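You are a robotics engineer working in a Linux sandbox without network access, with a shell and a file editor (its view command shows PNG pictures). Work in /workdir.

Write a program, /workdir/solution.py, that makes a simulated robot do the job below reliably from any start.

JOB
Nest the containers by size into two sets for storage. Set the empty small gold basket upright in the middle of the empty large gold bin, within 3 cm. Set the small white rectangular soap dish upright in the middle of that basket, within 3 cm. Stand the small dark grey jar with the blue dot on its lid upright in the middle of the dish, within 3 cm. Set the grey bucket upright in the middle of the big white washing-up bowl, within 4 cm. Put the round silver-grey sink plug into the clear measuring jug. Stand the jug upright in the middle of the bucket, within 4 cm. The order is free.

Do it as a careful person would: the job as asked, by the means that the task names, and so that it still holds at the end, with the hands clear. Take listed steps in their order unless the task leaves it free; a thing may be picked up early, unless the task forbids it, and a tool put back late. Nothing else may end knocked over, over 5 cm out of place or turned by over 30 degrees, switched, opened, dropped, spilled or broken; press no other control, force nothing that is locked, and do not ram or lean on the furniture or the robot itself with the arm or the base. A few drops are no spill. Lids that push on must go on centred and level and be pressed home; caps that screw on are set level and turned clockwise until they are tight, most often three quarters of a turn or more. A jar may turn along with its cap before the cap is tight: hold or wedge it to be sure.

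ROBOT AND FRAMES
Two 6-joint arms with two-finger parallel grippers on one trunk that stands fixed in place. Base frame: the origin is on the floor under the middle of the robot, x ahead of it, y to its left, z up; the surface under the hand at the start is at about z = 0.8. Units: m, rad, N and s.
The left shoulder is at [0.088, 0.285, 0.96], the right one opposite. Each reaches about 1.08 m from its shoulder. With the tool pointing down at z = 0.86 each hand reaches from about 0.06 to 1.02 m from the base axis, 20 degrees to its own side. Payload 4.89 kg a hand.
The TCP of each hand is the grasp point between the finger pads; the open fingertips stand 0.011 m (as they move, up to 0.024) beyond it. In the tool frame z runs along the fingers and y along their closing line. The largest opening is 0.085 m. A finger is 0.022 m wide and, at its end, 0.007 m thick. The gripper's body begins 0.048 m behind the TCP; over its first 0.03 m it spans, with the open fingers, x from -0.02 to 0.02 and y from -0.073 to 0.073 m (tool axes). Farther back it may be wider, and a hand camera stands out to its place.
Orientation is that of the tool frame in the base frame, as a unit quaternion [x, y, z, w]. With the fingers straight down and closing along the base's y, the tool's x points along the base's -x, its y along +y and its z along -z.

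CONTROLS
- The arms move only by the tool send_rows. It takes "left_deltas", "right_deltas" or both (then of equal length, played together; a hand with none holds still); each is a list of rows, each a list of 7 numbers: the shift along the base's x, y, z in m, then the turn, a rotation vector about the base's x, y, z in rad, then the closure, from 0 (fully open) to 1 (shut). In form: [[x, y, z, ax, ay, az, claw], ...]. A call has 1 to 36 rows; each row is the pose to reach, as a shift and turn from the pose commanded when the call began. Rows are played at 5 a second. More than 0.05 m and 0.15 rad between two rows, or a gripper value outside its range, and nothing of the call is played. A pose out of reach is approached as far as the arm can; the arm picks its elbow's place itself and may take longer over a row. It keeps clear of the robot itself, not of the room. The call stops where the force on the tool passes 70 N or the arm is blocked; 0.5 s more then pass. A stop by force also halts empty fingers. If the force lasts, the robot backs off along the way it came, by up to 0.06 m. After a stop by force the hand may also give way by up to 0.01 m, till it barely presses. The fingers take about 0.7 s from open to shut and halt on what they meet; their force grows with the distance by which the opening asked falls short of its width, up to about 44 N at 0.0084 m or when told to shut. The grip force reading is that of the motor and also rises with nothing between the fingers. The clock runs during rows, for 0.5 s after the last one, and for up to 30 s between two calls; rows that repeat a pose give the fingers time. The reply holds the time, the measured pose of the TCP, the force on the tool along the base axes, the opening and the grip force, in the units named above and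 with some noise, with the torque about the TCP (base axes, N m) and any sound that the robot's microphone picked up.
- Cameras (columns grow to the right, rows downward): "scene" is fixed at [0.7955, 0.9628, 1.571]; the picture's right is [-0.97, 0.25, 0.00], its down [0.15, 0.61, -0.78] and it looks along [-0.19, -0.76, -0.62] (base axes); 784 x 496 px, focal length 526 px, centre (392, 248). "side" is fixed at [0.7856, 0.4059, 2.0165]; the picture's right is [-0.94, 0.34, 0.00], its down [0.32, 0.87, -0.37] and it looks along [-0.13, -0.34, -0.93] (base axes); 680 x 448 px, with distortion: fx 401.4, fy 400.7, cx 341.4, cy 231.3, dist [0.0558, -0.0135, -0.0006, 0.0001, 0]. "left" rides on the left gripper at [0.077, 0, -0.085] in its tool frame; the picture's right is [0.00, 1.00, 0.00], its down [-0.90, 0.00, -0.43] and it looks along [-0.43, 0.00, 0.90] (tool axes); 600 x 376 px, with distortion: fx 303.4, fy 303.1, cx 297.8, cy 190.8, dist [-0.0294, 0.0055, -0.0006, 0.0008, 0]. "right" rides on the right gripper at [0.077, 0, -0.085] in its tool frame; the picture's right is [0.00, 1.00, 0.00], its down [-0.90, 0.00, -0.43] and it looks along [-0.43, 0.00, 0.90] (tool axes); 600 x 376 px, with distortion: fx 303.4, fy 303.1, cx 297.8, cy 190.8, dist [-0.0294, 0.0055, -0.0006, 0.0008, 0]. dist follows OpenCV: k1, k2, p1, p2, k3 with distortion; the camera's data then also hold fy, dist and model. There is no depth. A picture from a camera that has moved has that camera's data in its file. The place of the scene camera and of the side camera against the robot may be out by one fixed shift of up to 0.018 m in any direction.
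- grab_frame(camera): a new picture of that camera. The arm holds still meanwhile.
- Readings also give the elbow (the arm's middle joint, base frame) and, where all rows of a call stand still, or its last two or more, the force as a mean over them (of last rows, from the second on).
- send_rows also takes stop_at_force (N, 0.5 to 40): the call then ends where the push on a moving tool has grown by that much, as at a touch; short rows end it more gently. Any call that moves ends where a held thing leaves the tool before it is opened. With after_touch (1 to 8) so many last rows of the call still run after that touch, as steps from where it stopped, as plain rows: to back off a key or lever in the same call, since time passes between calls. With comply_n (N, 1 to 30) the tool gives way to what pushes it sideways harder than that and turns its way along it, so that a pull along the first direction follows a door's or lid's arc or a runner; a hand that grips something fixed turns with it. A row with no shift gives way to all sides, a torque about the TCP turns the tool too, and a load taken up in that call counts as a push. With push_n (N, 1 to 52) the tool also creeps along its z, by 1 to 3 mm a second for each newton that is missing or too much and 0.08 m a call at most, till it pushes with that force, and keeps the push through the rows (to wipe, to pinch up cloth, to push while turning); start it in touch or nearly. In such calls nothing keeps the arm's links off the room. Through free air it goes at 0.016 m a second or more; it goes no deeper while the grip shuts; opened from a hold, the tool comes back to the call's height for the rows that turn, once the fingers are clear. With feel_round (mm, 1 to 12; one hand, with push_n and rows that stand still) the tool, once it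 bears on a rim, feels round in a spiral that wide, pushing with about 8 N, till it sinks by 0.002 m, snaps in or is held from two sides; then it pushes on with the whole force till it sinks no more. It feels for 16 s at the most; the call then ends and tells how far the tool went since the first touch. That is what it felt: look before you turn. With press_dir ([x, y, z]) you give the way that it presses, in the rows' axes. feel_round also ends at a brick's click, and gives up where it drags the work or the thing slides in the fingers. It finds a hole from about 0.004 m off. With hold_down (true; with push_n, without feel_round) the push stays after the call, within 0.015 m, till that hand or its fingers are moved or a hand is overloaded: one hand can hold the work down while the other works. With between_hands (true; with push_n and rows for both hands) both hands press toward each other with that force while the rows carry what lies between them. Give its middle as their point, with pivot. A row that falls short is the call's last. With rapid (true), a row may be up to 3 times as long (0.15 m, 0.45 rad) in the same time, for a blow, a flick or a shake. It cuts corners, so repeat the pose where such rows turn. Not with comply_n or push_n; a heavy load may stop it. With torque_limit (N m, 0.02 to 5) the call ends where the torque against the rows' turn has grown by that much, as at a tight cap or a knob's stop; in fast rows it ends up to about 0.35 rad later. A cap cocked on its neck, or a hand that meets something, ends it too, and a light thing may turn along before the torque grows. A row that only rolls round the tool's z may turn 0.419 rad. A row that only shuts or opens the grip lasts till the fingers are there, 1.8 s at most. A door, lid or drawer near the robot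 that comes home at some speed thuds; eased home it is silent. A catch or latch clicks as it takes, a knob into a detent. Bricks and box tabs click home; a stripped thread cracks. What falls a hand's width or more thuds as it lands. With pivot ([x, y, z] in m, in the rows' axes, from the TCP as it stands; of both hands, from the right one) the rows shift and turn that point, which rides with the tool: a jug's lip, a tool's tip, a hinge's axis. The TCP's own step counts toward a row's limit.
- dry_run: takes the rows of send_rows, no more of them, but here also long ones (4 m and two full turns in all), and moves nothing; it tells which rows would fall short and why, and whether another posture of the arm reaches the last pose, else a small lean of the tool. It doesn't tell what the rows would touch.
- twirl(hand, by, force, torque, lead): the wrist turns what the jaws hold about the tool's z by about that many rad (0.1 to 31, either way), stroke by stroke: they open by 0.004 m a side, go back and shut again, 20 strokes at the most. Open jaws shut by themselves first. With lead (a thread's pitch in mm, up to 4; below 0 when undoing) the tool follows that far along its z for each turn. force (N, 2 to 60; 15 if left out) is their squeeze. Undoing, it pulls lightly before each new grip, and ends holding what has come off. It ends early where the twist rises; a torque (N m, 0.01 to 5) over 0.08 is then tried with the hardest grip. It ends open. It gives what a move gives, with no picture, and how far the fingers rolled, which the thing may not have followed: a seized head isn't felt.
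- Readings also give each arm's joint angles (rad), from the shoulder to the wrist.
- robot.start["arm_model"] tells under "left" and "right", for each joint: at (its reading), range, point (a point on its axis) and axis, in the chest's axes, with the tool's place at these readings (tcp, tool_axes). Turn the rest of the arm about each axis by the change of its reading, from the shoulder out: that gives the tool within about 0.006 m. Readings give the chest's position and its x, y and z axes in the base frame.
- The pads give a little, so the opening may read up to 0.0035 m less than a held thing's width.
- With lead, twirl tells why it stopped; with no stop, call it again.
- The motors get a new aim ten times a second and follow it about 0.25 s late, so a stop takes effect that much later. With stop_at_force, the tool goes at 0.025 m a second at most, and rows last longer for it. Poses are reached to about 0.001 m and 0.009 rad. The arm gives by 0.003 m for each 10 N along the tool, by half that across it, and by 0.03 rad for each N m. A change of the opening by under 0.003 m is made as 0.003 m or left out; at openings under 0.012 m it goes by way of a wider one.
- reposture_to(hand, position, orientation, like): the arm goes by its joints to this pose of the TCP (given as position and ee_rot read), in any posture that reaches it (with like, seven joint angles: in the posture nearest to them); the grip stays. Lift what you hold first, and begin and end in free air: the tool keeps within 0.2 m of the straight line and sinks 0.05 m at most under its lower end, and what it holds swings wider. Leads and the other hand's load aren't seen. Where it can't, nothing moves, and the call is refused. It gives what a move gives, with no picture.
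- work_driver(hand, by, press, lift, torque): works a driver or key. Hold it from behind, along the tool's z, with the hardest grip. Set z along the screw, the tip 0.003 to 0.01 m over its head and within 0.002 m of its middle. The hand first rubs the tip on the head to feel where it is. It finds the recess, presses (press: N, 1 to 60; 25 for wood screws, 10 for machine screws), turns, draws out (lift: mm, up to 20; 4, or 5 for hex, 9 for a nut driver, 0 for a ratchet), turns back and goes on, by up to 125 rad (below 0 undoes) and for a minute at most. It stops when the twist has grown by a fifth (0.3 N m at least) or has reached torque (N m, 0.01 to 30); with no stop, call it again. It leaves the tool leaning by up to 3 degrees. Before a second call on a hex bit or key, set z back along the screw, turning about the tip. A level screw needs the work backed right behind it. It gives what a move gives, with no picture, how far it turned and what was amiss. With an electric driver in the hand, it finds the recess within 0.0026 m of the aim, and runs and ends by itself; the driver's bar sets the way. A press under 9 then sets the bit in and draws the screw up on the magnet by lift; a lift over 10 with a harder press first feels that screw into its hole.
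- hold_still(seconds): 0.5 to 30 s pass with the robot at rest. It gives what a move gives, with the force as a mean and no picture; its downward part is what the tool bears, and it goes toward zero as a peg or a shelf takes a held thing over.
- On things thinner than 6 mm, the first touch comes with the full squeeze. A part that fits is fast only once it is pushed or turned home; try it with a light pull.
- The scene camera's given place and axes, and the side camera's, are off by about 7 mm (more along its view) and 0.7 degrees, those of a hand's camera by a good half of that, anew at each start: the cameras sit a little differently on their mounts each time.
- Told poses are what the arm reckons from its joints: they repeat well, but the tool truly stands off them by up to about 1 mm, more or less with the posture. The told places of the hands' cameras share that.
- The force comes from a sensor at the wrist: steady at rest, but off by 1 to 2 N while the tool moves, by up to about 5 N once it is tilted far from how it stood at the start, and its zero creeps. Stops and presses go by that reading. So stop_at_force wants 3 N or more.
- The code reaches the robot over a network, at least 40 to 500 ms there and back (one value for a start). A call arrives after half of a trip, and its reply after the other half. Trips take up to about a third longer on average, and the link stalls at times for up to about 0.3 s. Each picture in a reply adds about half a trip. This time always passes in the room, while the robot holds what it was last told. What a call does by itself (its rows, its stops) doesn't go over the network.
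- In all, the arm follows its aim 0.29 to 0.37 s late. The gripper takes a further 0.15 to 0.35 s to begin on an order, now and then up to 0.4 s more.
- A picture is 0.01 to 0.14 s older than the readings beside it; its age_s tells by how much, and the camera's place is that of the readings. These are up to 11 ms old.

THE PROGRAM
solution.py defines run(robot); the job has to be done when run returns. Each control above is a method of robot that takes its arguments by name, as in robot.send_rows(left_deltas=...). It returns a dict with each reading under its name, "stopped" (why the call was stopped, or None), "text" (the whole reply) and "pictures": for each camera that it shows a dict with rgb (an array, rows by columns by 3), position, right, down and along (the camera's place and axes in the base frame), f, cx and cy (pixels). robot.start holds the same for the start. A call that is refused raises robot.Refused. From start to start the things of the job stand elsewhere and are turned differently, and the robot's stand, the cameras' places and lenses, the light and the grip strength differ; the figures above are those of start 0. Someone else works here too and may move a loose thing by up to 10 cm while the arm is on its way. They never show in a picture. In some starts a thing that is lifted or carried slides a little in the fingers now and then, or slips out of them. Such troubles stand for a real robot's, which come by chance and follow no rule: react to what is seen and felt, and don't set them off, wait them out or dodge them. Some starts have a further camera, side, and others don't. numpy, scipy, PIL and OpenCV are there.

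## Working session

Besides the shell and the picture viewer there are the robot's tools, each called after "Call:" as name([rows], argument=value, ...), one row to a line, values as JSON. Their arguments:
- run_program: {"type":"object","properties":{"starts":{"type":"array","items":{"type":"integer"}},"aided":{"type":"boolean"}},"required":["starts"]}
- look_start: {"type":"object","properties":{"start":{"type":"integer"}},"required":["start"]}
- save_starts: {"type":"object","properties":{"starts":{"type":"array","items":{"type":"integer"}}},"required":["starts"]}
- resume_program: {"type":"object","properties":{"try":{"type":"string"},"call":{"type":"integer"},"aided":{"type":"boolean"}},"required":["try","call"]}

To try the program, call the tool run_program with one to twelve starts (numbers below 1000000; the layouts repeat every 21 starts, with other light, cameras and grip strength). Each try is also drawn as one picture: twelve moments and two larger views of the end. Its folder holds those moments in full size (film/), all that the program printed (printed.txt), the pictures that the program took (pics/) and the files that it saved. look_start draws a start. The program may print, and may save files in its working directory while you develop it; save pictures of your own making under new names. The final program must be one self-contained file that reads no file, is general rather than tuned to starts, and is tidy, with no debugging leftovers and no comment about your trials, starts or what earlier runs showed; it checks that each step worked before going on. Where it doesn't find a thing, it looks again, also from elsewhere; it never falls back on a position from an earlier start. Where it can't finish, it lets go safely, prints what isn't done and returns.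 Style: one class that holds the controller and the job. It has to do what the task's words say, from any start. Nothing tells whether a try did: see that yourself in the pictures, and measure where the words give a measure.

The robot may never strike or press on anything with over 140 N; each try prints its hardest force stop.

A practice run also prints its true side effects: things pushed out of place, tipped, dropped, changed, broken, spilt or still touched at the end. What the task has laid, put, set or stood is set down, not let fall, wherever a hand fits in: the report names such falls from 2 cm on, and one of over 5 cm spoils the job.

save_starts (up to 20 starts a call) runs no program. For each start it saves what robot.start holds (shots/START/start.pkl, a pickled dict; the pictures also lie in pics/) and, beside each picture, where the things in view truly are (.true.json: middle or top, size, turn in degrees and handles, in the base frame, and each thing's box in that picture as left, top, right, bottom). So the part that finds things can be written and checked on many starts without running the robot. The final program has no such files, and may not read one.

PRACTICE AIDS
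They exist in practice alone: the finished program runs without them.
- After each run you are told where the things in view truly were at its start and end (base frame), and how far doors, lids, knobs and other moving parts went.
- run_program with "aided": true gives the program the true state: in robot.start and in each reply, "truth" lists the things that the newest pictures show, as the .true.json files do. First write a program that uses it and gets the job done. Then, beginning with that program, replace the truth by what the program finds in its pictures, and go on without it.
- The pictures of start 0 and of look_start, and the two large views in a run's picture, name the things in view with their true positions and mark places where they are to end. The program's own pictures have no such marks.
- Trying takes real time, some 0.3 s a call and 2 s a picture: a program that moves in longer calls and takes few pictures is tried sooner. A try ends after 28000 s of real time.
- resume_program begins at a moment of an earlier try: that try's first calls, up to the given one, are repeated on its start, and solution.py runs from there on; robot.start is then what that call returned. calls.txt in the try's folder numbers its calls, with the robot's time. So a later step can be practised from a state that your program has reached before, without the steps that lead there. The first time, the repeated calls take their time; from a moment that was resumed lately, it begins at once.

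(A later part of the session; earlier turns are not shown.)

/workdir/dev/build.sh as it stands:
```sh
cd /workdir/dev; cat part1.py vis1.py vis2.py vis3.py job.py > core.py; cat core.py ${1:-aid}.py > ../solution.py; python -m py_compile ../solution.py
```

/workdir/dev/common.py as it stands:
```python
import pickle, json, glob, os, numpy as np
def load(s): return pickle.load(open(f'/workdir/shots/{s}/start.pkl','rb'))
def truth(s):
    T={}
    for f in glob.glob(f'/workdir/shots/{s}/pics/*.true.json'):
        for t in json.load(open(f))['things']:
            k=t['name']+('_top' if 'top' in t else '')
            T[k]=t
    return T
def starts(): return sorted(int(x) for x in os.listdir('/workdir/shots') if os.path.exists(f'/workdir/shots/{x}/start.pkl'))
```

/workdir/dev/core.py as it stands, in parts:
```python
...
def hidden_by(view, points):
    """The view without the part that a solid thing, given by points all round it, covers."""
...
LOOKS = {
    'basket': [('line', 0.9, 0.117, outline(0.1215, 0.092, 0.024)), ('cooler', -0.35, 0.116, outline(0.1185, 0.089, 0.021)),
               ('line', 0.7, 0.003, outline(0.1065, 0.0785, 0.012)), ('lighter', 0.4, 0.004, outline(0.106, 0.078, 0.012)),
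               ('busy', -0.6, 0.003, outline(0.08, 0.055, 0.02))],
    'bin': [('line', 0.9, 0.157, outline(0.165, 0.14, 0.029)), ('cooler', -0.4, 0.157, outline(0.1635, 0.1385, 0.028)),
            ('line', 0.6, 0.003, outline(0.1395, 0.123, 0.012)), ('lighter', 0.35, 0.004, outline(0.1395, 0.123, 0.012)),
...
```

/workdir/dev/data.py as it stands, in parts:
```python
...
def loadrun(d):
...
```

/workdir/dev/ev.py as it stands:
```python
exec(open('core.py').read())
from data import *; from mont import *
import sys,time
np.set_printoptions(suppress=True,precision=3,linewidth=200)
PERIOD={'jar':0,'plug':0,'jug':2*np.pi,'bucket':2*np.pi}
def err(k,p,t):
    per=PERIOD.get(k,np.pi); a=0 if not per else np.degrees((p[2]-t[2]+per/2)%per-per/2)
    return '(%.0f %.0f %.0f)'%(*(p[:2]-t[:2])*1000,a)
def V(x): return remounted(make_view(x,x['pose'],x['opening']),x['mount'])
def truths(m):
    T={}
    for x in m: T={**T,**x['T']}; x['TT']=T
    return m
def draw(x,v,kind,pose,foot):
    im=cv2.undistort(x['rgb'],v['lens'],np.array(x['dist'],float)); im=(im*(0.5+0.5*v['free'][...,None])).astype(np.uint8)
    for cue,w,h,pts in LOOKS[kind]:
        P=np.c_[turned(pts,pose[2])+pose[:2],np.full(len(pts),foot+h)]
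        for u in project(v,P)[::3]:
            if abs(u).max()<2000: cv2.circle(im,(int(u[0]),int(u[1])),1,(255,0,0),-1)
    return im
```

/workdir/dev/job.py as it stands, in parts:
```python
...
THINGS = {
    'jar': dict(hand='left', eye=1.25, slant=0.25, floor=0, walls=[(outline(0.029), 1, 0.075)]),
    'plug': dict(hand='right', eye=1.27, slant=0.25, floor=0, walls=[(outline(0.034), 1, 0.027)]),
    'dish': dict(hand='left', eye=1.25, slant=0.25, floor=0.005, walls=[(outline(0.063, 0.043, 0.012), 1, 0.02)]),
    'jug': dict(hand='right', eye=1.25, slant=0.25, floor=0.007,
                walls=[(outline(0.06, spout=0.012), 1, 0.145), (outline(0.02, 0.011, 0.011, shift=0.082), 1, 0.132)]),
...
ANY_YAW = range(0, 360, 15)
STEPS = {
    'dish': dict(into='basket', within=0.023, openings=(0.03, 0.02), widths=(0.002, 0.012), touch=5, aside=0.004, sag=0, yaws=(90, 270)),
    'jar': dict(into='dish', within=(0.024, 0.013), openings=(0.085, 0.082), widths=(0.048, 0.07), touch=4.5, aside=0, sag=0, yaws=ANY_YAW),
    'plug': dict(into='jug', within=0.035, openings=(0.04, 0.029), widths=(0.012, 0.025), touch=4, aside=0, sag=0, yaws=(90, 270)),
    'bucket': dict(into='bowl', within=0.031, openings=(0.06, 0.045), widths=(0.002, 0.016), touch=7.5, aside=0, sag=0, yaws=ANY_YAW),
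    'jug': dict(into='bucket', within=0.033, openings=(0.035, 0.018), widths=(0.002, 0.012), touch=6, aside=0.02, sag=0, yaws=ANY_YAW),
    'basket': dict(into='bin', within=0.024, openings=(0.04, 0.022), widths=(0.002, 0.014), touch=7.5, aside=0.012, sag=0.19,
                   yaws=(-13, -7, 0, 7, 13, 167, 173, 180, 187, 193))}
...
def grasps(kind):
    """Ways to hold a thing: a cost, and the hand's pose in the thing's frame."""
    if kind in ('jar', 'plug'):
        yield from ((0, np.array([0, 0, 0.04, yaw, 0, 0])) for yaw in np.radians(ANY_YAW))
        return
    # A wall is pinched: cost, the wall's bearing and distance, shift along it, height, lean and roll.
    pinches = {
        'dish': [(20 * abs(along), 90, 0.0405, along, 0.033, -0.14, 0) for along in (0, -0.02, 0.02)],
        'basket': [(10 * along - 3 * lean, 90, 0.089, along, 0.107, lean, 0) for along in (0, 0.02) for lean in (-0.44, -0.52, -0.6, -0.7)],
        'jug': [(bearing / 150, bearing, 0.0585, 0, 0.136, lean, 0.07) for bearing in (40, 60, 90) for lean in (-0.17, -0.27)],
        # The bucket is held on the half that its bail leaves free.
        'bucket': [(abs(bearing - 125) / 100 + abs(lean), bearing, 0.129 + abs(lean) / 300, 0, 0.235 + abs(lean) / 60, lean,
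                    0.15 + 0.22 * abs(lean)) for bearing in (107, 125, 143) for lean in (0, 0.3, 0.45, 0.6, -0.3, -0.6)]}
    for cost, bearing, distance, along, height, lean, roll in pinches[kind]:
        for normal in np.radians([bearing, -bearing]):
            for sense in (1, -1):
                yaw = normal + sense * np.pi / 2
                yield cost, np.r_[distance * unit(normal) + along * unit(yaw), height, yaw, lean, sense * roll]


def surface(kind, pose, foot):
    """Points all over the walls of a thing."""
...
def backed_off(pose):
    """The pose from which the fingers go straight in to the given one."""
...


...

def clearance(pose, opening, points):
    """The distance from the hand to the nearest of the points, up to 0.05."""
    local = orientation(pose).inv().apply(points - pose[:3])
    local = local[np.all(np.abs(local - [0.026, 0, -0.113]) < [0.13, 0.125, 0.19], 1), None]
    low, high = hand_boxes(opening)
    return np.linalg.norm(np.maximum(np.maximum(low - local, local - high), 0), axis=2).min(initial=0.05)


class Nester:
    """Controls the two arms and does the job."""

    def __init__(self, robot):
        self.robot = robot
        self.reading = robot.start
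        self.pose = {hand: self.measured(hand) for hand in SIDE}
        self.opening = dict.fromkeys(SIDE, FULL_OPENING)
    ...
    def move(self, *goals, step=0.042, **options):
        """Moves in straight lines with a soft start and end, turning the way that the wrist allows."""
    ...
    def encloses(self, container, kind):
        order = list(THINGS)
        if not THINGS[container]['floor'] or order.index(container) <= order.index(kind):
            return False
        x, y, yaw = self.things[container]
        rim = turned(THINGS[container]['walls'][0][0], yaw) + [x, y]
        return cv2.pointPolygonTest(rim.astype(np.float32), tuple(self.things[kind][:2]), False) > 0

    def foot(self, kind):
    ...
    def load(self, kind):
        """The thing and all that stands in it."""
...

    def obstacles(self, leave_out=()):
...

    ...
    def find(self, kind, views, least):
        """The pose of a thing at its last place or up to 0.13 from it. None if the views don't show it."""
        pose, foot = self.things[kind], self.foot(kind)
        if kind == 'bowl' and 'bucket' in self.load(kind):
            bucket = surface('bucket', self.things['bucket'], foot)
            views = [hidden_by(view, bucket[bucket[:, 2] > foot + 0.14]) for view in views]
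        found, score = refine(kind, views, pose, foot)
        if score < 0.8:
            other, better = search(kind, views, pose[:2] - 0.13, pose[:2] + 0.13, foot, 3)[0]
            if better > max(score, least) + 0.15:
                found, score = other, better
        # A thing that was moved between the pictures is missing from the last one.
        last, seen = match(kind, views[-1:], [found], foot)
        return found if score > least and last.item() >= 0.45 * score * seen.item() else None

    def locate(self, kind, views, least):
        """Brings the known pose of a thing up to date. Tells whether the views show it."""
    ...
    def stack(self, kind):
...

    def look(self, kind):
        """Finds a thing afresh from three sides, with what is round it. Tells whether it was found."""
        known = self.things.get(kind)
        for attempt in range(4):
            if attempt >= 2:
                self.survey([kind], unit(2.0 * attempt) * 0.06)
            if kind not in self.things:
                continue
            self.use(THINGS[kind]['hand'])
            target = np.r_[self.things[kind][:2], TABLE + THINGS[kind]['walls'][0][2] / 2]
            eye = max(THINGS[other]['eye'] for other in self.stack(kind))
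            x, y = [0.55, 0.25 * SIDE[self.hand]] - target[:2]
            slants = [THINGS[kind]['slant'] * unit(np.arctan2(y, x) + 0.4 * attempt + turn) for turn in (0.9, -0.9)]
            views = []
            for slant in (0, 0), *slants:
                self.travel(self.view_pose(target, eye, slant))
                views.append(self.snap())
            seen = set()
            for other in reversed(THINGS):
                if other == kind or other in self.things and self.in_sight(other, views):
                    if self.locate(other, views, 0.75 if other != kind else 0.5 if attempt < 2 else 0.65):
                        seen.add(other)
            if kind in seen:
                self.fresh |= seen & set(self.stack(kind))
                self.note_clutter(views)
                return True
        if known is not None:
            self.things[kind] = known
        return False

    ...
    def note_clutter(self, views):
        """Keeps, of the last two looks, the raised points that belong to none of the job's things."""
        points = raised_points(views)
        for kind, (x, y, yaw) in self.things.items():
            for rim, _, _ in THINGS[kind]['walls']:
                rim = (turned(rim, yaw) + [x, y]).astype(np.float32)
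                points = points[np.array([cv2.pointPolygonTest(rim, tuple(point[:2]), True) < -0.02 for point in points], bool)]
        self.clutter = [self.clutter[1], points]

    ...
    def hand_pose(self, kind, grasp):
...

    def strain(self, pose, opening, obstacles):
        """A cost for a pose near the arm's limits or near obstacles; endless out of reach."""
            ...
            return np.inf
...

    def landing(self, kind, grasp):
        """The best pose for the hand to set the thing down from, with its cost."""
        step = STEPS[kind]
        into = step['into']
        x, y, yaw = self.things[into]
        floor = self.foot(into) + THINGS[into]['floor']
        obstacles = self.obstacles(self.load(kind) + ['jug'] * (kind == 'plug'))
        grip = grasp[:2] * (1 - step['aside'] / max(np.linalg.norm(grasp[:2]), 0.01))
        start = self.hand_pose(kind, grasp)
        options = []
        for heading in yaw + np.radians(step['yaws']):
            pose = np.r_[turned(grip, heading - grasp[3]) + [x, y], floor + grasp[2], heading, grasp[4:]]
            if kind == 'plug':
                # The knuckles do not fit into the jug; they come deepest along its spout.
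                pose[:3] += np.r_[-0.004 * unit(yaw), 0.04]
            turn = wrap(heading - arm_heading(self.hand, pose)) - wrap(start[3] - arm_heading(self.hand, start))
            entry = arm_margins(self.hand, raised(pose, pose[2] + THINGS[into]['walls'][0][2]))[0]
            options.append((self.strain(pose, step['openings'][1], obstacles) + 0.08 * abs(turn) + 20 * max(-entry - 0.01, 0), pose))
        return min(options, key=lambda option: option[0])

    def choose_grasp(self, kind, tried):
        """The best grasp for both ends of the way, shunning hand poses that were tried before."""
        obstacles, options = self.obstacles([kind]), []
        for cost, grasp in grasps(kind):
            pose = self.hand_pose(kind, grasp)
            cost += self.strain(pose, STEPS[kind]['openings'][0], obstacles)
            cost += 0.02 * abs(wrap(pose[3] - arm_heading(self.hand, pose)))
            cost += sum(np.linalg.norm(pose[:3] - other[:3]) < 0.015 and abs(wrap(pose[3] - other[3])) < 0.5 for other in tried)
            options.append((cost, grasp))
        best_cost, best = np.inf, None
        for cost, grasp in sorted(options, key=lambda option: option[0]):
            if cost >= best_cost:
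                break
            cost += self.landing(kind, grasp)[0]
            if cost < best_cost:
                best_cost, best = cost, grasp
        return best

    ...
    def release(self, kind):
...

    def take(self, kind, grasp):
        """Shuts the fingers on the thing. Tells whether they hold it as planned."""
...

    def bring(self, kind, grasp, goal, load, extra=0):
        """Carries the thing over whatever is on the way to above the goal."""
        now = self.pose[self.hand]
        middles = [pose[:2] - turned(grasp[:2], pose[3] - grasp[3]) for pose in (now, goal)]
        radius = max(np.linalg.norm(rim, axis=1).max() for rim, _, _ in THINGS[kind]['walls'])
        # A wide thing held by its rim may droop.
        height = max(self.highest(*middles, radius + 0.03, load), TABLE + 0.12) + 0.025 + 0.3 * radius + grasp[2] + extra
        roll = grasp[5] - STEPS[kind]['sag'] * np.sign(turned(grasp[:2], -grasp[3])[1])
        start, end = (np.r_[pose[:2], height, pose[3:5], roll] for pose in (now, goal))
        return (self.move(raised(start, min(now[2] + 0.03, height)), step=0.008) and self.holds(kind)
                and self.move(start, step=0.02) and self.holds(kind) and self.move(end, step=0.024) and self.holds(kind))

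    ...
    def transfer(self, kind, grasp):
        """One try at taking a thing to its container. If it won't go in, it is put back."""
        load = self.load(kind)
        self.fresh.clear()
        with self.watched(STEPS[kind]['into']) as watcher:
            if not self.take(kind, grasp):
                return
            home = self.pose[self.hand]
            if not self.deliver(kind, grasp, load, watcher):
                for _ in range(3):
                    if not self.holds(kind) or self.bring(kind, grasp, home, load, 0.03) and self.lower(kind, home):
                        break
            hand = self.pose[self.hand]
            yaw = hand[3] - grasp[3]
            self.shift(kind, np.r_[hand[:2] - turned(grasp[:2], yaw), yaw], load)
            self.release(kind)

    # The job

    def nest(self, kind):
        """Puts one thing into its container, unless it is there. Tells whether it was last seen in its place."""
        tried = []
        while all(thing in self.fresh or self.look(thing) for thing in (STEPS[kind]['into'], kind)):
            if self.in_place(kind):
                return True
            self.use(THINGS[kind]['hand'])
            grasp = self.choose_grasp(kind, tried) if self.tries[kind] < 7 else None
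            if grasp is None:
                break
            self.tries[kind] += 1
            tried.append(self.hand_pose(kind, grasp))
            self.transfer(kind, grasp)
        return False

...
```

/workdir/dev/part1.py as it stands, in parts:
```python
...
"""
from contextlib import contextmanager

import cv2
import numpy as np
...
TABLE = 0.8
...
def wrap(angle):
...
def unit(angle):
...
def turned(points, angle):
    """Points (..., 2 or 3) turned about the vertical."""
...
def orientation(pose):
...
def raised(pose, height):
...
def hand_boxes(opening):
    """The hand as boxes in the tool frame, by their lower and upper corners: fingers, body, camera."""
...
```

View /workdir/view/a.png

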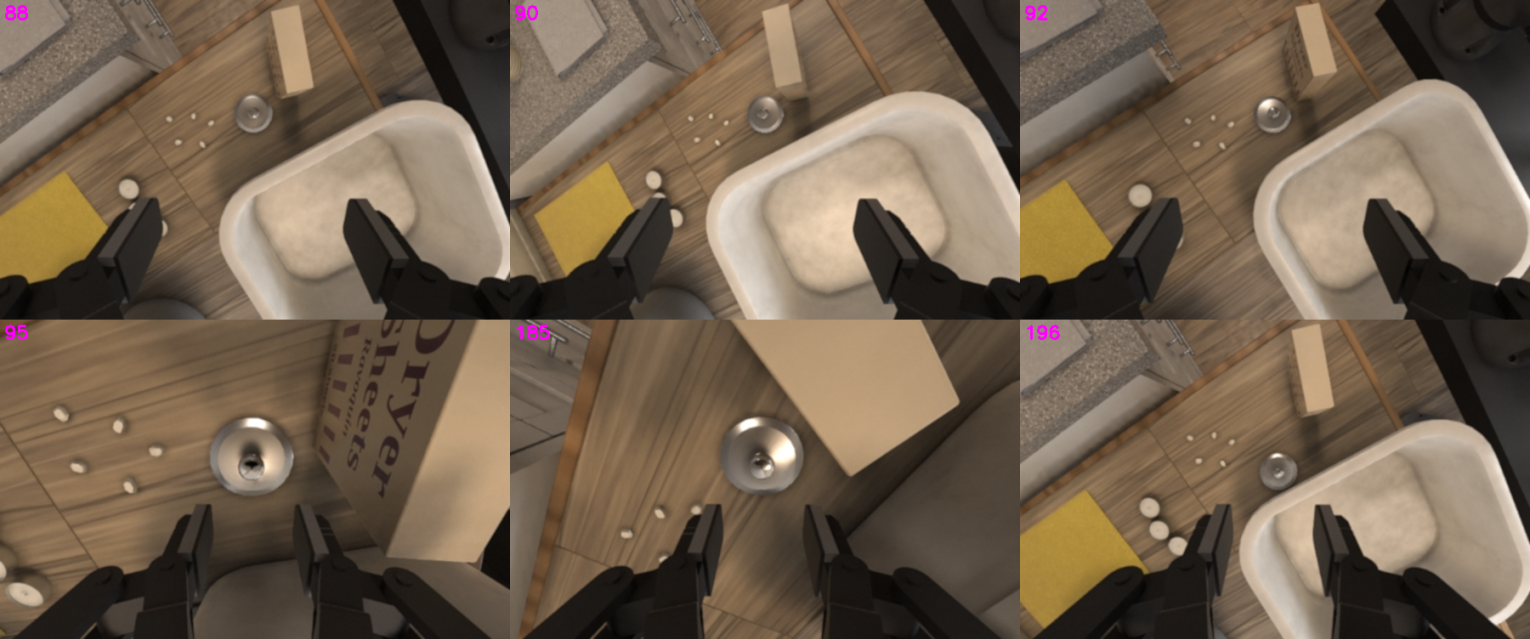

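```bash
cd /workdir/dev; python - <<'E'
s=open('job.py').read()
def rep(a,b):
    global s
    assert s.count(a)==1,(s.count(a),a)
    s=s.replace(a,b)
rep('''    if kind in ('jar', 'plug'):
        yield from ((0, np.array([0, 0, 0.04, yaw, 0, 0])) for yaw in np.radians(ANY_YAW))
        return
''','''    if kind in ('jar', 'plug'):
        for yaw in np.radians(ANY_YAW):
            for lean in (0, 0.16, -0.16, 0.32, -0.32, 0.48, -0.48):
                # The jar is held by its sides, the plug by its knob between the fingertips.
                place = (0, 0, 0.04 + 0.01 * abs(lean)) if kind == 'jar' else (*-0.021 * np.sin(lean) * unit(yaw), 0.04)
                yield 3 * abs(lean), np.r_[place, yaw, lean, 0]
        return
''')
rep('''        'dish': [(20 * abs(along), 90, 0.0405, along, 0.033, -0.14, 0) for along in (0, -0.02, 0.02)],
''','''        'dish': [(20 * abs(along) + abs(bearing - 90) / 90 + 4 * abs(lean + 0.14), bearing, distance, along, 0.033, lean, 0)
                 for bearing, distance, room in ((90, 0.0405, 0.036), (0, 0.0605, 0.016), (180, 0.0605, 0.016))
                 for along in np.linspace(-room, room, 5) for lean in (-0.14, -0.3)],
''')
rep('''def clearance(pose, opening, points):
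    """The distance from the hand to the nearest of the points, up to 0.05."""
    local = orientation(pose).inv().apply(points - pose[:3])
    local = local[np.all(np.abs(local - [0.026, 0, -0.113]) < [0.13, 0.125, 0.19], 1), None]
    low, high = hand_boxes(opening)
    return np.linalg.norm(np.maximum(np.maximum(low - local, local - high), 0), axis=2).min(initial=0.05)
''','''def clearance(pose, opening, points):
    """How near the hand comes to any of the points on its way in to a pose, up to 0.025."""
    low, high = hand_boxes(opening)
    way = np.linspace(pose[:3], backed_off(pose)[:3], 4)
    points = points[np.linalg.norm(points[:, :2] - pose[:2], axis=1) < 0.25]
    local = np.concatenate([points - spot for spot in (*way, way[-1] + [0, 0, 0.05])]) @ orientation(pose).as_matrix()
    local = local[np.all((local > low.min(0) - 0.025) & (local < high.max(0) + 0.025), 1), None]
    return np.sqrt(np.sum((local - np.clip(local, low, high)) ** 2, 2).min(initial=0.025 ** 2))


def depth_inside(rim, pose, points):
    """How far each point lies inside an outline at a pose; below 0 outside it."""
    rim = (turned(rim, pose[2]) + pose[:2]).astype(np.float32)
    return np.array([cv2.pointPolygonTest(rim, (x, y), True) for x, y in points[:, :2]])
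''')
rep('''        x, y, yaw = self.things[container]
        rim = turned(THINGS[container]['walls'][0][0], yaw) + [x, y]
        return cv2.pointPolygonTest(rim.astype(np.float32), tuple(self.things[kind][:2]), False) > 0
''','''        rim, taper, _ = THINGS[container]['walls'][0]
        return depth_inside(rim * taper, self.things[container], self.things[kind][None]).item() > 0
''')
rep('''        for kind, (x, y, yaw) in self.things.items():
            for rim, _, _ in THINGS[kind]['walls']:
                rim = (turned(rim, yaw) + [x, y]).astype(np.float32)
                points = points[np.array([cv2.pointPolygonTest(rim, tuple(point[:2]), True) < -0.02 for point in points], bool)]
''','''        for kind, pose in self.things.items():
            for rim, _, _ in THINGS[kind]['walls']:
                points = points[depth_inside(rim, pose, points) < -0.02]
''')
rep('''        if kind == 'bowl' and 'bucket' in self.load(kind):
            bucket = surface('bucket', self.things['bucket'], foot)
            views = [hidden_by(view, bucket[bucket[:, 2] > foot + 0.14]) for view in views]
''','''        for opaque in {'bowl', 'bucket'} & set(self.things) - {kind}:
            if not self.encloses(opaque, kind):
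                walls = surface(opaque, self.things[opaque], TABLE)
                walls = walls[walls[:, 2] > foot + min(height for _, _, height, _ in LOOKS[kind])]
                views = [hidden_by(view, walls) for view in views]
''')
rep("unit(np.arctan2(y, x) + 0.4 * attempt + turn)","unit(np.arctan2(y, x) + 2.7 * attempt + turn)")
rep('''        grip = grasp[:2] * (1 - step['aside'] / max(np.linalg.norm(grasp[:2]), 0.01))
        start = self.hand_pose(kind, grasp)
        options = []
        for heading in yaw + np.radians(step['yaws']):
            pose = np.r_[turned(grip, heading - grasp[3]) + [x, y], floor + grasp[2], heading, grasp[4:]]
            if kind == 'plug':
                # The knuckles do not fit into the jug; they come deepest along its spout.
                pose[:3] += np.r_[-0.004 * unit(yaw), 0.04]
''','''        start = self.hand_pose(kind, grasp)
        options = []
        for heading, aside in product(yaw + np.radians(step['yaws']), step['aside']):
            grip = grasp[:2] * (1 - aside / max(np.linalg.norm(grasp[:2]), 0.01))
            pose = np.r_[turned(grip, heading - grasp[3]) + [x, y], floor + grasp[2], heading, grasp[4:]]
            if kind == 'plug':
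                # The knuckles do not fit into the jug; they come deepest along its spout.
                pose = np.r_[[x, y] - 0.004 * unit(yaw), floor + 0.08, heading, 0, 0]
''')
rep('''            options.append((self.strain(pose, step['openings'][1], obstacles) + 0.08 * abs(turn) + 20 * max(-entry - 0.01, 0), pose))
''','''            cost = 0.08 * abs(turn) + 20 * max(-entry - 0.01, 0) + 60 * (aside - step['aside'][0])
            options.append((cost + self.strain(pose, step['openings'][1], obstacles), pose))
''')
rep("aside=0.004,","aside=(0.004, 0.011, 0.018),"); rep("aside=0.02,","aside=(0.02,),"); rep("aside=0.012,","aside=(0.012,),"); s=s.replace("aside=0,","aside=(0,),")
rep("cost += sum(np.linalg.norm(pose[:3] - other[:3]) < 0.015 and abs(wrap(pose[3] - other[3])) < 0.5 for other in tried)",
    "cost += sum(weight for other, weight in tried if np.all(np.abs(wrap(pose - other)) < [0.015, 0.015, 0.015, 0.5, 0.1, 0.1]))")
rep('''            tried.append(self.hand_pose(kind, grasp))
            self.transfer(kind, grasp)
''','''            pose = self.hand_pose(kind, grasp)
            tried.append((pose, 0.3 if self.transfer(kind, grasp) else 6))
''')
rep('''If it won't go in, it is put back."""''','''If it won't go in, it is put back.

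        Tells whether the hand got hold of the thing.
        """''')
rep('''            if not self.take(kind, grasp):
                return
            home = self.pose[self.hand]
''','''            if not self.take(kind, grasp):
                return False
            self.sidestep(kind)
            home = raised(self.pose[self.hand], self.hand_pose(kind, grasp)[2])
''')
rep('''            self.release(kind)

''','''            self.release(kind)
        return True

''')
rep('''    def bring(self''','''    def sidestep(self, kind):
        """Draws the held thing out from under whatever overhangs it."""
        pose, points = self.things[kind], self.obstacles(self.stack(kind))
        points = points[(points[:, 2] > TABLE + 0.05) & (np.linalg.norm(points[:, :2] - pose[:2], axis=1) < 0.2)]
        depths = np.max([depth_inside(rim, pose, points) for rim, _, _ in THINGS[kind]['walls']], 0) + 0.006
        if depths.max(initial=0) > 0:
            away = np.average(pose[:2] - points[:, :2], 0, np.maximum(depths, 0))
            away *= (depths.max() + 0.01) / np.linalg.norm(away)
            self.move(self.pose[self.hand] + np.r_[away, 0.015, 0, 0, 0], step=0.005, stop_at_force=12)

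    def bring(self''')
open('job.py','w').write(s)
p=open('part1.py').read().replace('from contextlib import contextmanager\n','from contextlib import contextmanager\nfrom itertools import product\n'); open('part1.py','w').write(p)
E
sh build.sh; cat > e3.py <<'E'
exec(open('ev.py').read())
import common
class R: start=common.load(0)
m=truths(loadrun('014_start68'))
for lo,hi in ((88,92),(191,197)):
    xs=[x for x in m if lo<=x['call']<=hi and x['tag']=='look plug']; vs=[V(x) for x in xs]
    n=Nester(R); n.things={k:v.copy() for k,v in xs[0]['things'].items()}; n.hand='right'
    print(n.locate('plug',vs,0.5),err('plug',n.things['plug'],xs[-1]['TT']['plug'])); n.note_clutter(vs)
    tried=[]
    for _ in range(3):
        t=time.time(); g=n.choose_grasp('plug',tried); p=n.hand_pose('plug',g); tried.append((p,6))
        print(p,clearance(p,0.04,n.obstacles(['plug'])),'%.1fs'%(time.time()-t))
    n.move=lambda goal,**k: print('sidestep',goal-n.pose['right']); n.sidestep('plug')
E
python e3.py; python tp.py | cut -d'|' -f1-6
```

```text
True (-1 -0 0)
[ 0.507 -0.486  0.84   5.76  -0.32   0.   ] 0.01701030897411726 1.1s
[ 0.505 -0.484  0.84   5.76  -0.16   0.   ] 0.010496798261710006 1.0s
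[ 0.506 -0.487  0.84   2.356  0.32   0.   ] 0.016769276030175403 1.1s
False (-32 -64 0)
0 dis y-1.6>-1.6 l-0.14 c25/14 r460 | jar y0.0>0.5 l0.00 c25/15 r405 | plu y0.8>1.6 l0.00 c25/0 r75 | buc y0.3>0.2 l0.60 c25/25 r37 b107 | jug y-2.3>-2.7 l-0.17 c25/10 r90 b-40 | bas y0.0>-2.9 l-0.44 c25/9 r39 
2 dis y-1.6>-1.6 l-0.14 c25/14 r456 | jar y0.0>0.5 l0.00 c25/15 r389 | plu y-2.3>-1.6 l0.00 c25/0 r108 | buc y0.9>1.2 l0.00 c25/25 r16 b-125 | jug y0.9>0.7 l-0.17 c25/10 r32 b-40 | bas y0.0>-2.9 l-0.44 c25/9 r30 
4 dis y-1.6>-1.6 l-0.14 c25/14 r459 | jar y-1.0>-0.5 l0.00 c25/15 r389 | plu y0.9>1.7 l0.00 c15/0 r142 | buc y0.3>0.2 l0.60 c25/25 r43 b107 | jug y-0.8>-1.2 l-0.17 c25/10 r47 b40 | bas y0.0>-2.9 l-0.44 c25/9 r30 
6 dis y-1.6>-1.6 l-0.14 c25/14 r342 | jar y1.6>2.6 l0.00 c16/15 r369 | plu y-2.4>-1.6 l0.00 c25/0 r139 | buc y-0.9>-1.0 l0.00 c25/25 r105 b125 | jug y-0.9>-1.1 l-0.17 c25/10 r44 b40 | bas y0.0>-2.9 l-0.52 c25/10 r32 
8 dis y1.6>1.6 l-0.14 c25/14 r561 | jar y-1.3>-0.8 l-0.16 c15/13 r429 | plu y-2.7>-1.6 l0.00 c25/0 r110 | buc y0.3>0.1 l0.45 c25/25 r51 b107 | jug y0.9>0.6 l-0.17 c25/10 r40 b-40 | bas y0.0>-2.9 l-0.44 c25/9 r88 
10 dis y-1.6>-1.6 l-0.14 c22/14 r455 | jar y-0.3>0.5 l0.00 c25/15 r456 | plu y-2.6>-1.6 l0.00 c25/0 r214 | buc y0.6>0.5 l0.45 c25/25 r45 b125 | jug y0.9>0.5 l-0.17 c25/10 r138 b-40 | bas y0.0>-2.9 l-0.44 c25/9 r113 
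12 dis y-1.6>-1.6 l-0.14 c25/14 r512 | jar y-1.0>-0.5 l0.00 c25/15 r413 | plu y-2.7>-1.9 l0.00 c25/0 r218 | buc y0.3>0.2 l0.30 c25/25 r26 b107 | jug y0.6>0.5 l-0.17 c25/10 r146 b-40 | bas y0.0>-2.9 l-0.44 c25/9 r66 
14 dis y-1.6>-1.6 l-0.14 c25/14 r399 | jar y0.0>0.5 l0.00 c25/15 r369 | plu y0.6>1.6 l0.00 c25/0 r139 | buc y0.3>0.2 l0.60 c25/25 r46 b107 | jug y0.9>0.4 l-0.17 c25/10 r59 b-40 | bas y0.0>-2.9 l-0.52 c25/10 r32 
16 dis y-1.6>-1.6 l-0.14 c25/14 r410 | jar y-0.3>0.5 l0.00 c25/15 r413 | plu y-2.6>-1.6 l0.00 c25/0 r181 | buc y0.3>0.3 l0.30 c25/25 r26 b107 | jug y0.8>0.5 l-0.17 c25/10 r127 b-40 | bas y0.0>-2.9 l-0.44 c25/9 r66 
19 dis y-1.6>-1.6 l-0.14 c25/14 r570 | jar y1.6>2.6 l0.00 c25/15 r452 | plu y-2.7>-1.6 l0.00 c25/0 r110 | buc y0.3>0.2 l0.45 c25/25 r51 b107 | jug y0.9>0.7 l-0.17 c25/10 r40 b-40 | bas y0.0>-2.9 l-0.44 c25/9 r88 Traceback (most recent call last):
  File "/workdir/dev/e3.py", line 8, in <module>
    print(n.locate('plug',vs,0.5),err('plug',n.things['plug'],xs[-1]['TT']['plug'])); n.note_clutter(vs)
                                                                                      ~~~~~~~~~~~~~~^^^^
  File "<string>", line 686, in note_clutter
  File "<string>", line 344, in raised_points
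    return _wrapreduction(a, np.minimum, 'min', axis, None, out,
                          keepdims=keepdims, initial=initial, where=where)
    return ufunc.reduce(obj, axis, dtype, out, **passkwargs)
           ~~~~~~~~~~~~^^^^^^^^^^^^^^^^^^^^^^^^^^^^^^^^^^^^^
ValueError: zero-size array to reduction operation minimum which has no identity
```

```bash
cd /workdir/dev; ls; wc -l *.py; cat build.sh; cat rep.sh
```

```text
R0.pkl
R1.pkl
aid.py
base.py
build.sh
cal.pkl
cal2.pkl
calib.py
collect.py
common.py
core.py
ctl.py
data.py
e1.py
e2.py
e3.py
ev.py
geo.py
job.py
lib.py
meas.py
mont.py
part1.py
rep.sh
s0cal.pkl
t1.py
t2.py
t3.py
t4.py
t5.py
t6.py
t7.py
t8.py
t8s.py
t9.py
tail.py
tc.py
tp.py
tp2.py
tp3.py
vis1.py
vis2.py
vis3.py
    73 aid.py
    66 base.py
    56 calib.py
    31 collect.py
    10 common.py
   892 core.py
    64 ctl.py
    19 data.py
    11 e1.py
    22 e2.py
    13 e3.py
    20 ev.py
    24 geo.py
   534 job.py
     9 lib.py
    53 meas.py
    12 mont.py
    87 part1.py
    12 t1.py
     5 t2.py
     4 t3.py
    33 t4.py
    11 t5.py
    27 t6.py
    26 t7.py
    16 t8.py
     6 t8s.py
    14 t9.py
     4 tail.py
    15 tc.py
    19 tp.py
    11 tp2.py
    19 tp3.py
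   124 vis1.py
   113 vis2.py
    34 vis3.py
  2489 total
cd /workdir/dev; cat part1.py vis1.py vis2.py vis3.py job.py > core.py; cat core.py ${1:-aid}.py > ../solution.py; python -m py_compile ../solution.py
# anomalies of a run
for d in /workdir/runs/$1_start*; do echo == $(basename $d) $(grep ' lower' $d/log.txt | awk '{printf "%d ", $6*1000}'); grep -E 'MOVED|miss|short|failed|False|no grasp|Error|Trace' $d/log.txt | cut -c1-${2:-170} | head -${3:-14}; done
```

```bash
cd /workdir/dev; cat part1.py; cat vis1.py
```

```text
"""Nests the containers on the table into two sets.

A hand's pose is (x, y, z, yaw, lean, roll). At no lean and no roll the fingers point down and
close across the yaw heading, with the camera behind them; lean tips them toward that heading and
roll to its left. A thing's pose is (x, y, yaw).
"""
from contextlib import contextmanager
from itertools import product

import cv2
import numpy as np
from scipy.optimize import least_squares
from scipy.spatial.transform import Rotation

TABLE = 0.8
SIDE = {'left': 1, 'right': -1}
FULL_OPENING = 0.085
FINGERS_DOWN = Rotation.from_quat([0, 1, 0, 0])
CAMERA_ON_TOOL = np.array([0.077, 0.0, -0.085])
SIGHT_LEAN = 0.27       # angle from the fingers to the middle of the picture's unhidden part
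WRIST_RANGE = 3.0
SWING_RANGE = 0.5       # swung out farther, an arm's shoulder sweeps over the table's edge


def wrap(angle):
    return (angle + np.pi) % (2 * np.pi) - np.pi


def unit(angle):
    return np.stack([np.cos(angle), np.sin(angle)], -1)


def turned(points, angle):
    """Points (..., 2 or 3) turned about the vertical."""
    out = np.array(points, float)
    c, s = np.cos(angle), np.sin(angle)
    out[..., :2] = out[..., :2] @ np.array([[c, s], [-s, c]])
    return out


def orientation(pose):
    pose = np.asarray(pose)
    return Rotation.from_euler('ZXY', pose[..., [3, 5, 4]] * [1, 1, -1]) * FINGERS_DOWN


def raised(pose, height):
    return np.r_[pose[:2], height, pose[3:]]


def arm_heading(hand, point):
    x, y = point[..., 0] - 0.06, point[..., 1] - 0.42 * SIDE[hand]
    return np.arctan2(y, x) + SIDE[hand] * np.arcsin(np.minimum(0.1271 / np.hypot(x, y), 1))


def arm_margins(hand, pose):
    """What the arm has to spare at a pose: reach outward and inward (m), turn of the wrist, swing."""
    axes = orientation(pose).as_matrix()
    wrist = pose[:3] - 0.2421 * axes[:, 2]
    heading = arm_heading(hand, wrist)
    outward = np.r_[unit(heading), 0]
    link = np.cross(axes[:, 2], np.cross([0, 0, 1], outward))
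    link /= np.linalg.norm(link)
    wrist = wrist - [0.06, 0.42 * SIDE[hand], 0.96]
    forearm_end = wrist - 0.1 * link
    return (0.817 - np.hypot(forearm_end @ outward, forearm_end[2]), wrist @ outward - 0.2,
            WRIST_RANGE - abs(np.arctan2(link @ axes[:, 1], -link @ axes[:, 0])), SWING_RANGE - SIDE[hand] * heading)


def within_reach(hand, pose):
    """The pose, drawn in toward the arm's base as far as the arm needs."""
    pose = np.array(pose)
    while (spare := arm_margins(hand, pose)[0]) < 0.004:
        pose[:2] -= unit(arm_heading(hand, pose)) * (0.005 - spare)
    return pose


def hand_boxes(opening):
    """The hand as boxes in the tool frame, by their lower and upper corners: fingers, body, camera."""
    tip = 0.024 - 0.013 * (opening / FULL_OPENING) ** 2
    back = np.linspace(-tip, 0.092, 21)
    middle = (back[1:] + back[:-1]) / 2
    half = np.interp(middle, [-tip, 0.012, 0.027, 0.06, 0.072, 0.092],
                     np.array([0.009, 0.014, 0.03, 0.061, 0.061, 0.044])
                     + opening * np.array([0.5, 0.5, 0.5, 0.15, 0.13, 0.3]))
    thick = np.interp(middle, [0.012, 0.025], [0.012, 0.018])
    return (np.r_[np.c_[-thick, -half, -back[1:]], [[-0.04, -0.042, -0.25], [-0.055, -0.022, -0.128]]],
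            np.r_[np.c_[thick, half, -back[:-1]], [[0.04, 0.042, -0.068], [0.107, 0.022, -0.083]]])


def project(view, points):
    local = (points - view['position']) @ view['axes'] @ view['lens'].T
    return local[..., :2] / np.maximum(local[..., 2:], 1e-3)


def on_plane(view, pixels, height):
    rays = np.c_[pixels, np.ones(len(pixels))] @ np.linalg.inv(view['lens']).T @ view['axes'].T
    return view['position'] + rays * ((height - view['position'][2]) / rays[:, 2:])


def plane_to_picture(view, low, cell, height):
    """The homography from a map of a level plane (rows along x, columns along y) to the picture."""
    return view['lens'] @ view['axes'].T @ np.column_stack([[0, cell, 0], [cell, 0, 0], np.r_[low, height] - view['position']])


def warp(image, homography, shape):
    return cv2.warpPerspective(image, homography, (shape[1], shape[0]), flags=cv2.INTER_LINEAR | cv2.WARP_INVERSE_MAP)


def blur(image, width):
    return cv2.GaussianBlur(image, (0, 0), width)


def level_gradient(view, image):
    """The picture's gradient, pointed the way that it would run on a level plane."""
    du, dv = (cv2.Sobel(image, cv2.CV_32F, k, 1 - k) / 8 for k in (1, 0))
    v, u = np.indices(image.shape)
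    normal = np.dstack([du, dv, -du * u - dv * v]) @ (view['lens'] @ view['axes'].T)[:, :2]
    return (normal * (np.hypot(du, dv) / (np.linalg.norm(normal, axis=2) + 1e-9))[..., None]).astype(np.float32)


def make_view(picture, pose, opening):
    """An undistorted picture with its camera, the part that the fingers leave free and its cues."""
    lens = np.array([[picture['f'], 0, picture['cx']], [0, picture.get('fy', picture['f']), picture['cy']], [0, 0, 1]])
    view = {'lens': lens, 'position': np.array(picture['position']),
            'axes': np.column_stack([picture['right'], picture['down'], picture['along']])}
    shape = picture['rgb'].shape[:2]
    maps = cv2.initUndistortRectifyMap(lens, np.array(picture.get('dist', np.zeros(5)), float), None, lens, shape[::-1], cv2.CV_32F)
    tone = cv2.remap(np.log(picture['rgb'].astype(np.float32) + 16), *maps, cv2.INTER_CUBIC, borderMode=cv2.BORDER_REPLICATE)
    free = np.ones(shape, np.uint8)
    for low, high in zip(*hand_boxes(opening)):
        for side in (1, -1) if high[2] > -0.06 else ():
            box = [[x, side * y, z] for x in (low[0], high[0]) for y in (opening / 2, high[1]) for z in (low[2], high[2])]
            cv2.fillConvexPoly(free, cv2.convexHull(project(view, orientation(pose).apply(box) + pose[:3]).astype(np.int32)), 0)
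    view['free'] = cv2.erode(free, np.ones((15, 15))).astype(np.float32)
    view['tone'] = tone.mean(2)
    view['coolness'] = tone[..., 2] - tone[..., 0]
    light = level_gradient(view, blur(view['tone'], 0.7))
    cool = level_gradient(view, blur(view['coolness'], 1.0))
    light_power, cool_power = (np.sum(g * g, 2, keepdims=True) for g in (light, cool))
    line = sum(np.dstack([g[..., 0] ** 2 - g[..., 1] ** 2, 2 * g[..., 0] * g[..., 1]]) for g in (light, cool))
    line /= light_power + cool_power + 0.02 ** 2
    cues = {'lighter': light / np.sqrt(light_power + 0.03 ** 2), 'cooler': cool / np.sqrt(cool_power + 0.025 ** 2),
            'line': blur(line, 0.8) - blur(line, 5), 'busy': light_power / (light_power + 0.04 ** 2)}
    view['cues'] = {name: cue * view['free'][..., None] for name, cue in cues.items()}
    return view


def hidden_by(view, points):
    """The view without the part that a solid thing, given by points all round it, covers."""
    ahead = points[(points - view['position']) @ view['axes'][:, 2] > 0.01]
    if len(ahead) < 3:
        return view
    cover = cv2.fillConvexPoly(np.zeros_like(view['free']), cv2.convexHull(project(view, ahead).astype(np.int32)), 1)
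    free = view['free'] * (1 - cv2.dilate(cover, np.ones((7, 7))))
    return {**view, 'free': free, 'cues': {name: cue * free[..., None] for name, cue in view['cues'].items()}}


def remounted(view, error):
    """The view with its camera shifted and turned on its mount by the six given figures."""
    return {**view, 'position': view['position'] + view['axes'] @ error[:3],
            'axes': view['axes'] @ Rotation.from_rotvec(error[3:]).as_matrix()}


def table_matches(views, low, high):
    """Spots of the table seen in two views: the views' numbers, both pixels and a weight matrix."""
    cell, half, search = 0.0015, 14, 14
    shape = (np.subtract(high, low) / cell).astype(int)
    maps, usable = [], []
    for view in views:
        homography = plane_to_picture(view, low, cell, TABLE)
        tone = warp(view['tone'], homography, shape)
        maps.append(np.clip(blur(tone, 0.8) - blur(tone, 3), -0.06, 0.06))
        usable.append(cv2.erode(warp(view['free'], homography, shape), np.ones((2 * half + 1,) * 2)) > 0.99)
    matches, far = [], half + search
    for first in range(len(views)):
        for second in range(first):
            for i, j in np.argwhere((usable[first] & usable[second])[far:-far:half, far:-far:half]) * half + far:
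                fit = cv2.matchTemplate(maps[second][i - far:i + far + 1, j - far:j + far + 1],
                                        maps[first][i - half:i + half + 1, j - half:j + half + 1], cv2.TM_CCOEFF_NORMED)
                a, b = np.unravel_index(fit.argmax(), fit.shape)
                if fit[a, b] < 0.7 or min(a, b) == 0 or max(a, b) == 2 * search:
                    continue
                peak = fit[a - 1:a + 2, b - 1:b + 2].astype(float)
                cross = (peak[0, 2] + peak[2, 0] - peak[0, 0] - peak[2, 2]) / 4
                sharpness, axes = np.linalg.eigh([[2 * peak[1, 1] - peak[0, 1] - peak[2, 1], cross],
                                                  [cross, 2 * peak[1, 1] - peak[1, 0] - peak[1, 2]]])
                slope = np.array([peak[2, 1] - peak[0, 1], peak[1, 2] - peak[1, 0]]) / 2
                shift = axes @ (slope @ axes / np.maximum(sharpness, 0.02)) + [a - search, b - search]
                spot = np.r_[np.array([i, j]) * cell + low, TABLE]
                matches.append(np.r_[first, second, project(views[first], spot), project(views[second], spot + np.r_[shift * cell, 0]),
                                     (axes * np.clip(sharpness / 0.2, 0, 1)).ravel()])
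    return np.reshape(matches, (-1, 10))


def mount_error(views, low, high):
    """How a hand camera sits off its told place: the error that makes its views of the table agree."""
    matches = table_matches(views, low, high)

    def misfit(error):
        spots = np.zeros((2, len(matches), 3))
        for number, view in enumerate(views):
            for end in (0, 1):
                rows = matches[:, end] == number
                spots[end, rows] = on_plane(remounted(view, error), matches[rows, 2 + 2 * end:4 + 2 * end], TABLE)
        gaps = np.einsum('ni,nij->nj', (spots[0] - spots[1])[:, :2], matches[:, 6:].reshape(-1, 2, 2))
        return np.r_[gaps.ravel(), 0.05 * error[:3], 0.03 * error[3:]] * 1000

    error = np.zeros(6)
    for scale in (4, 1.5, 0.5):
        error = least_squares(misfit, error, loss='cauchy', f_scale=scale, x_scale=0.001).x
    return error
```

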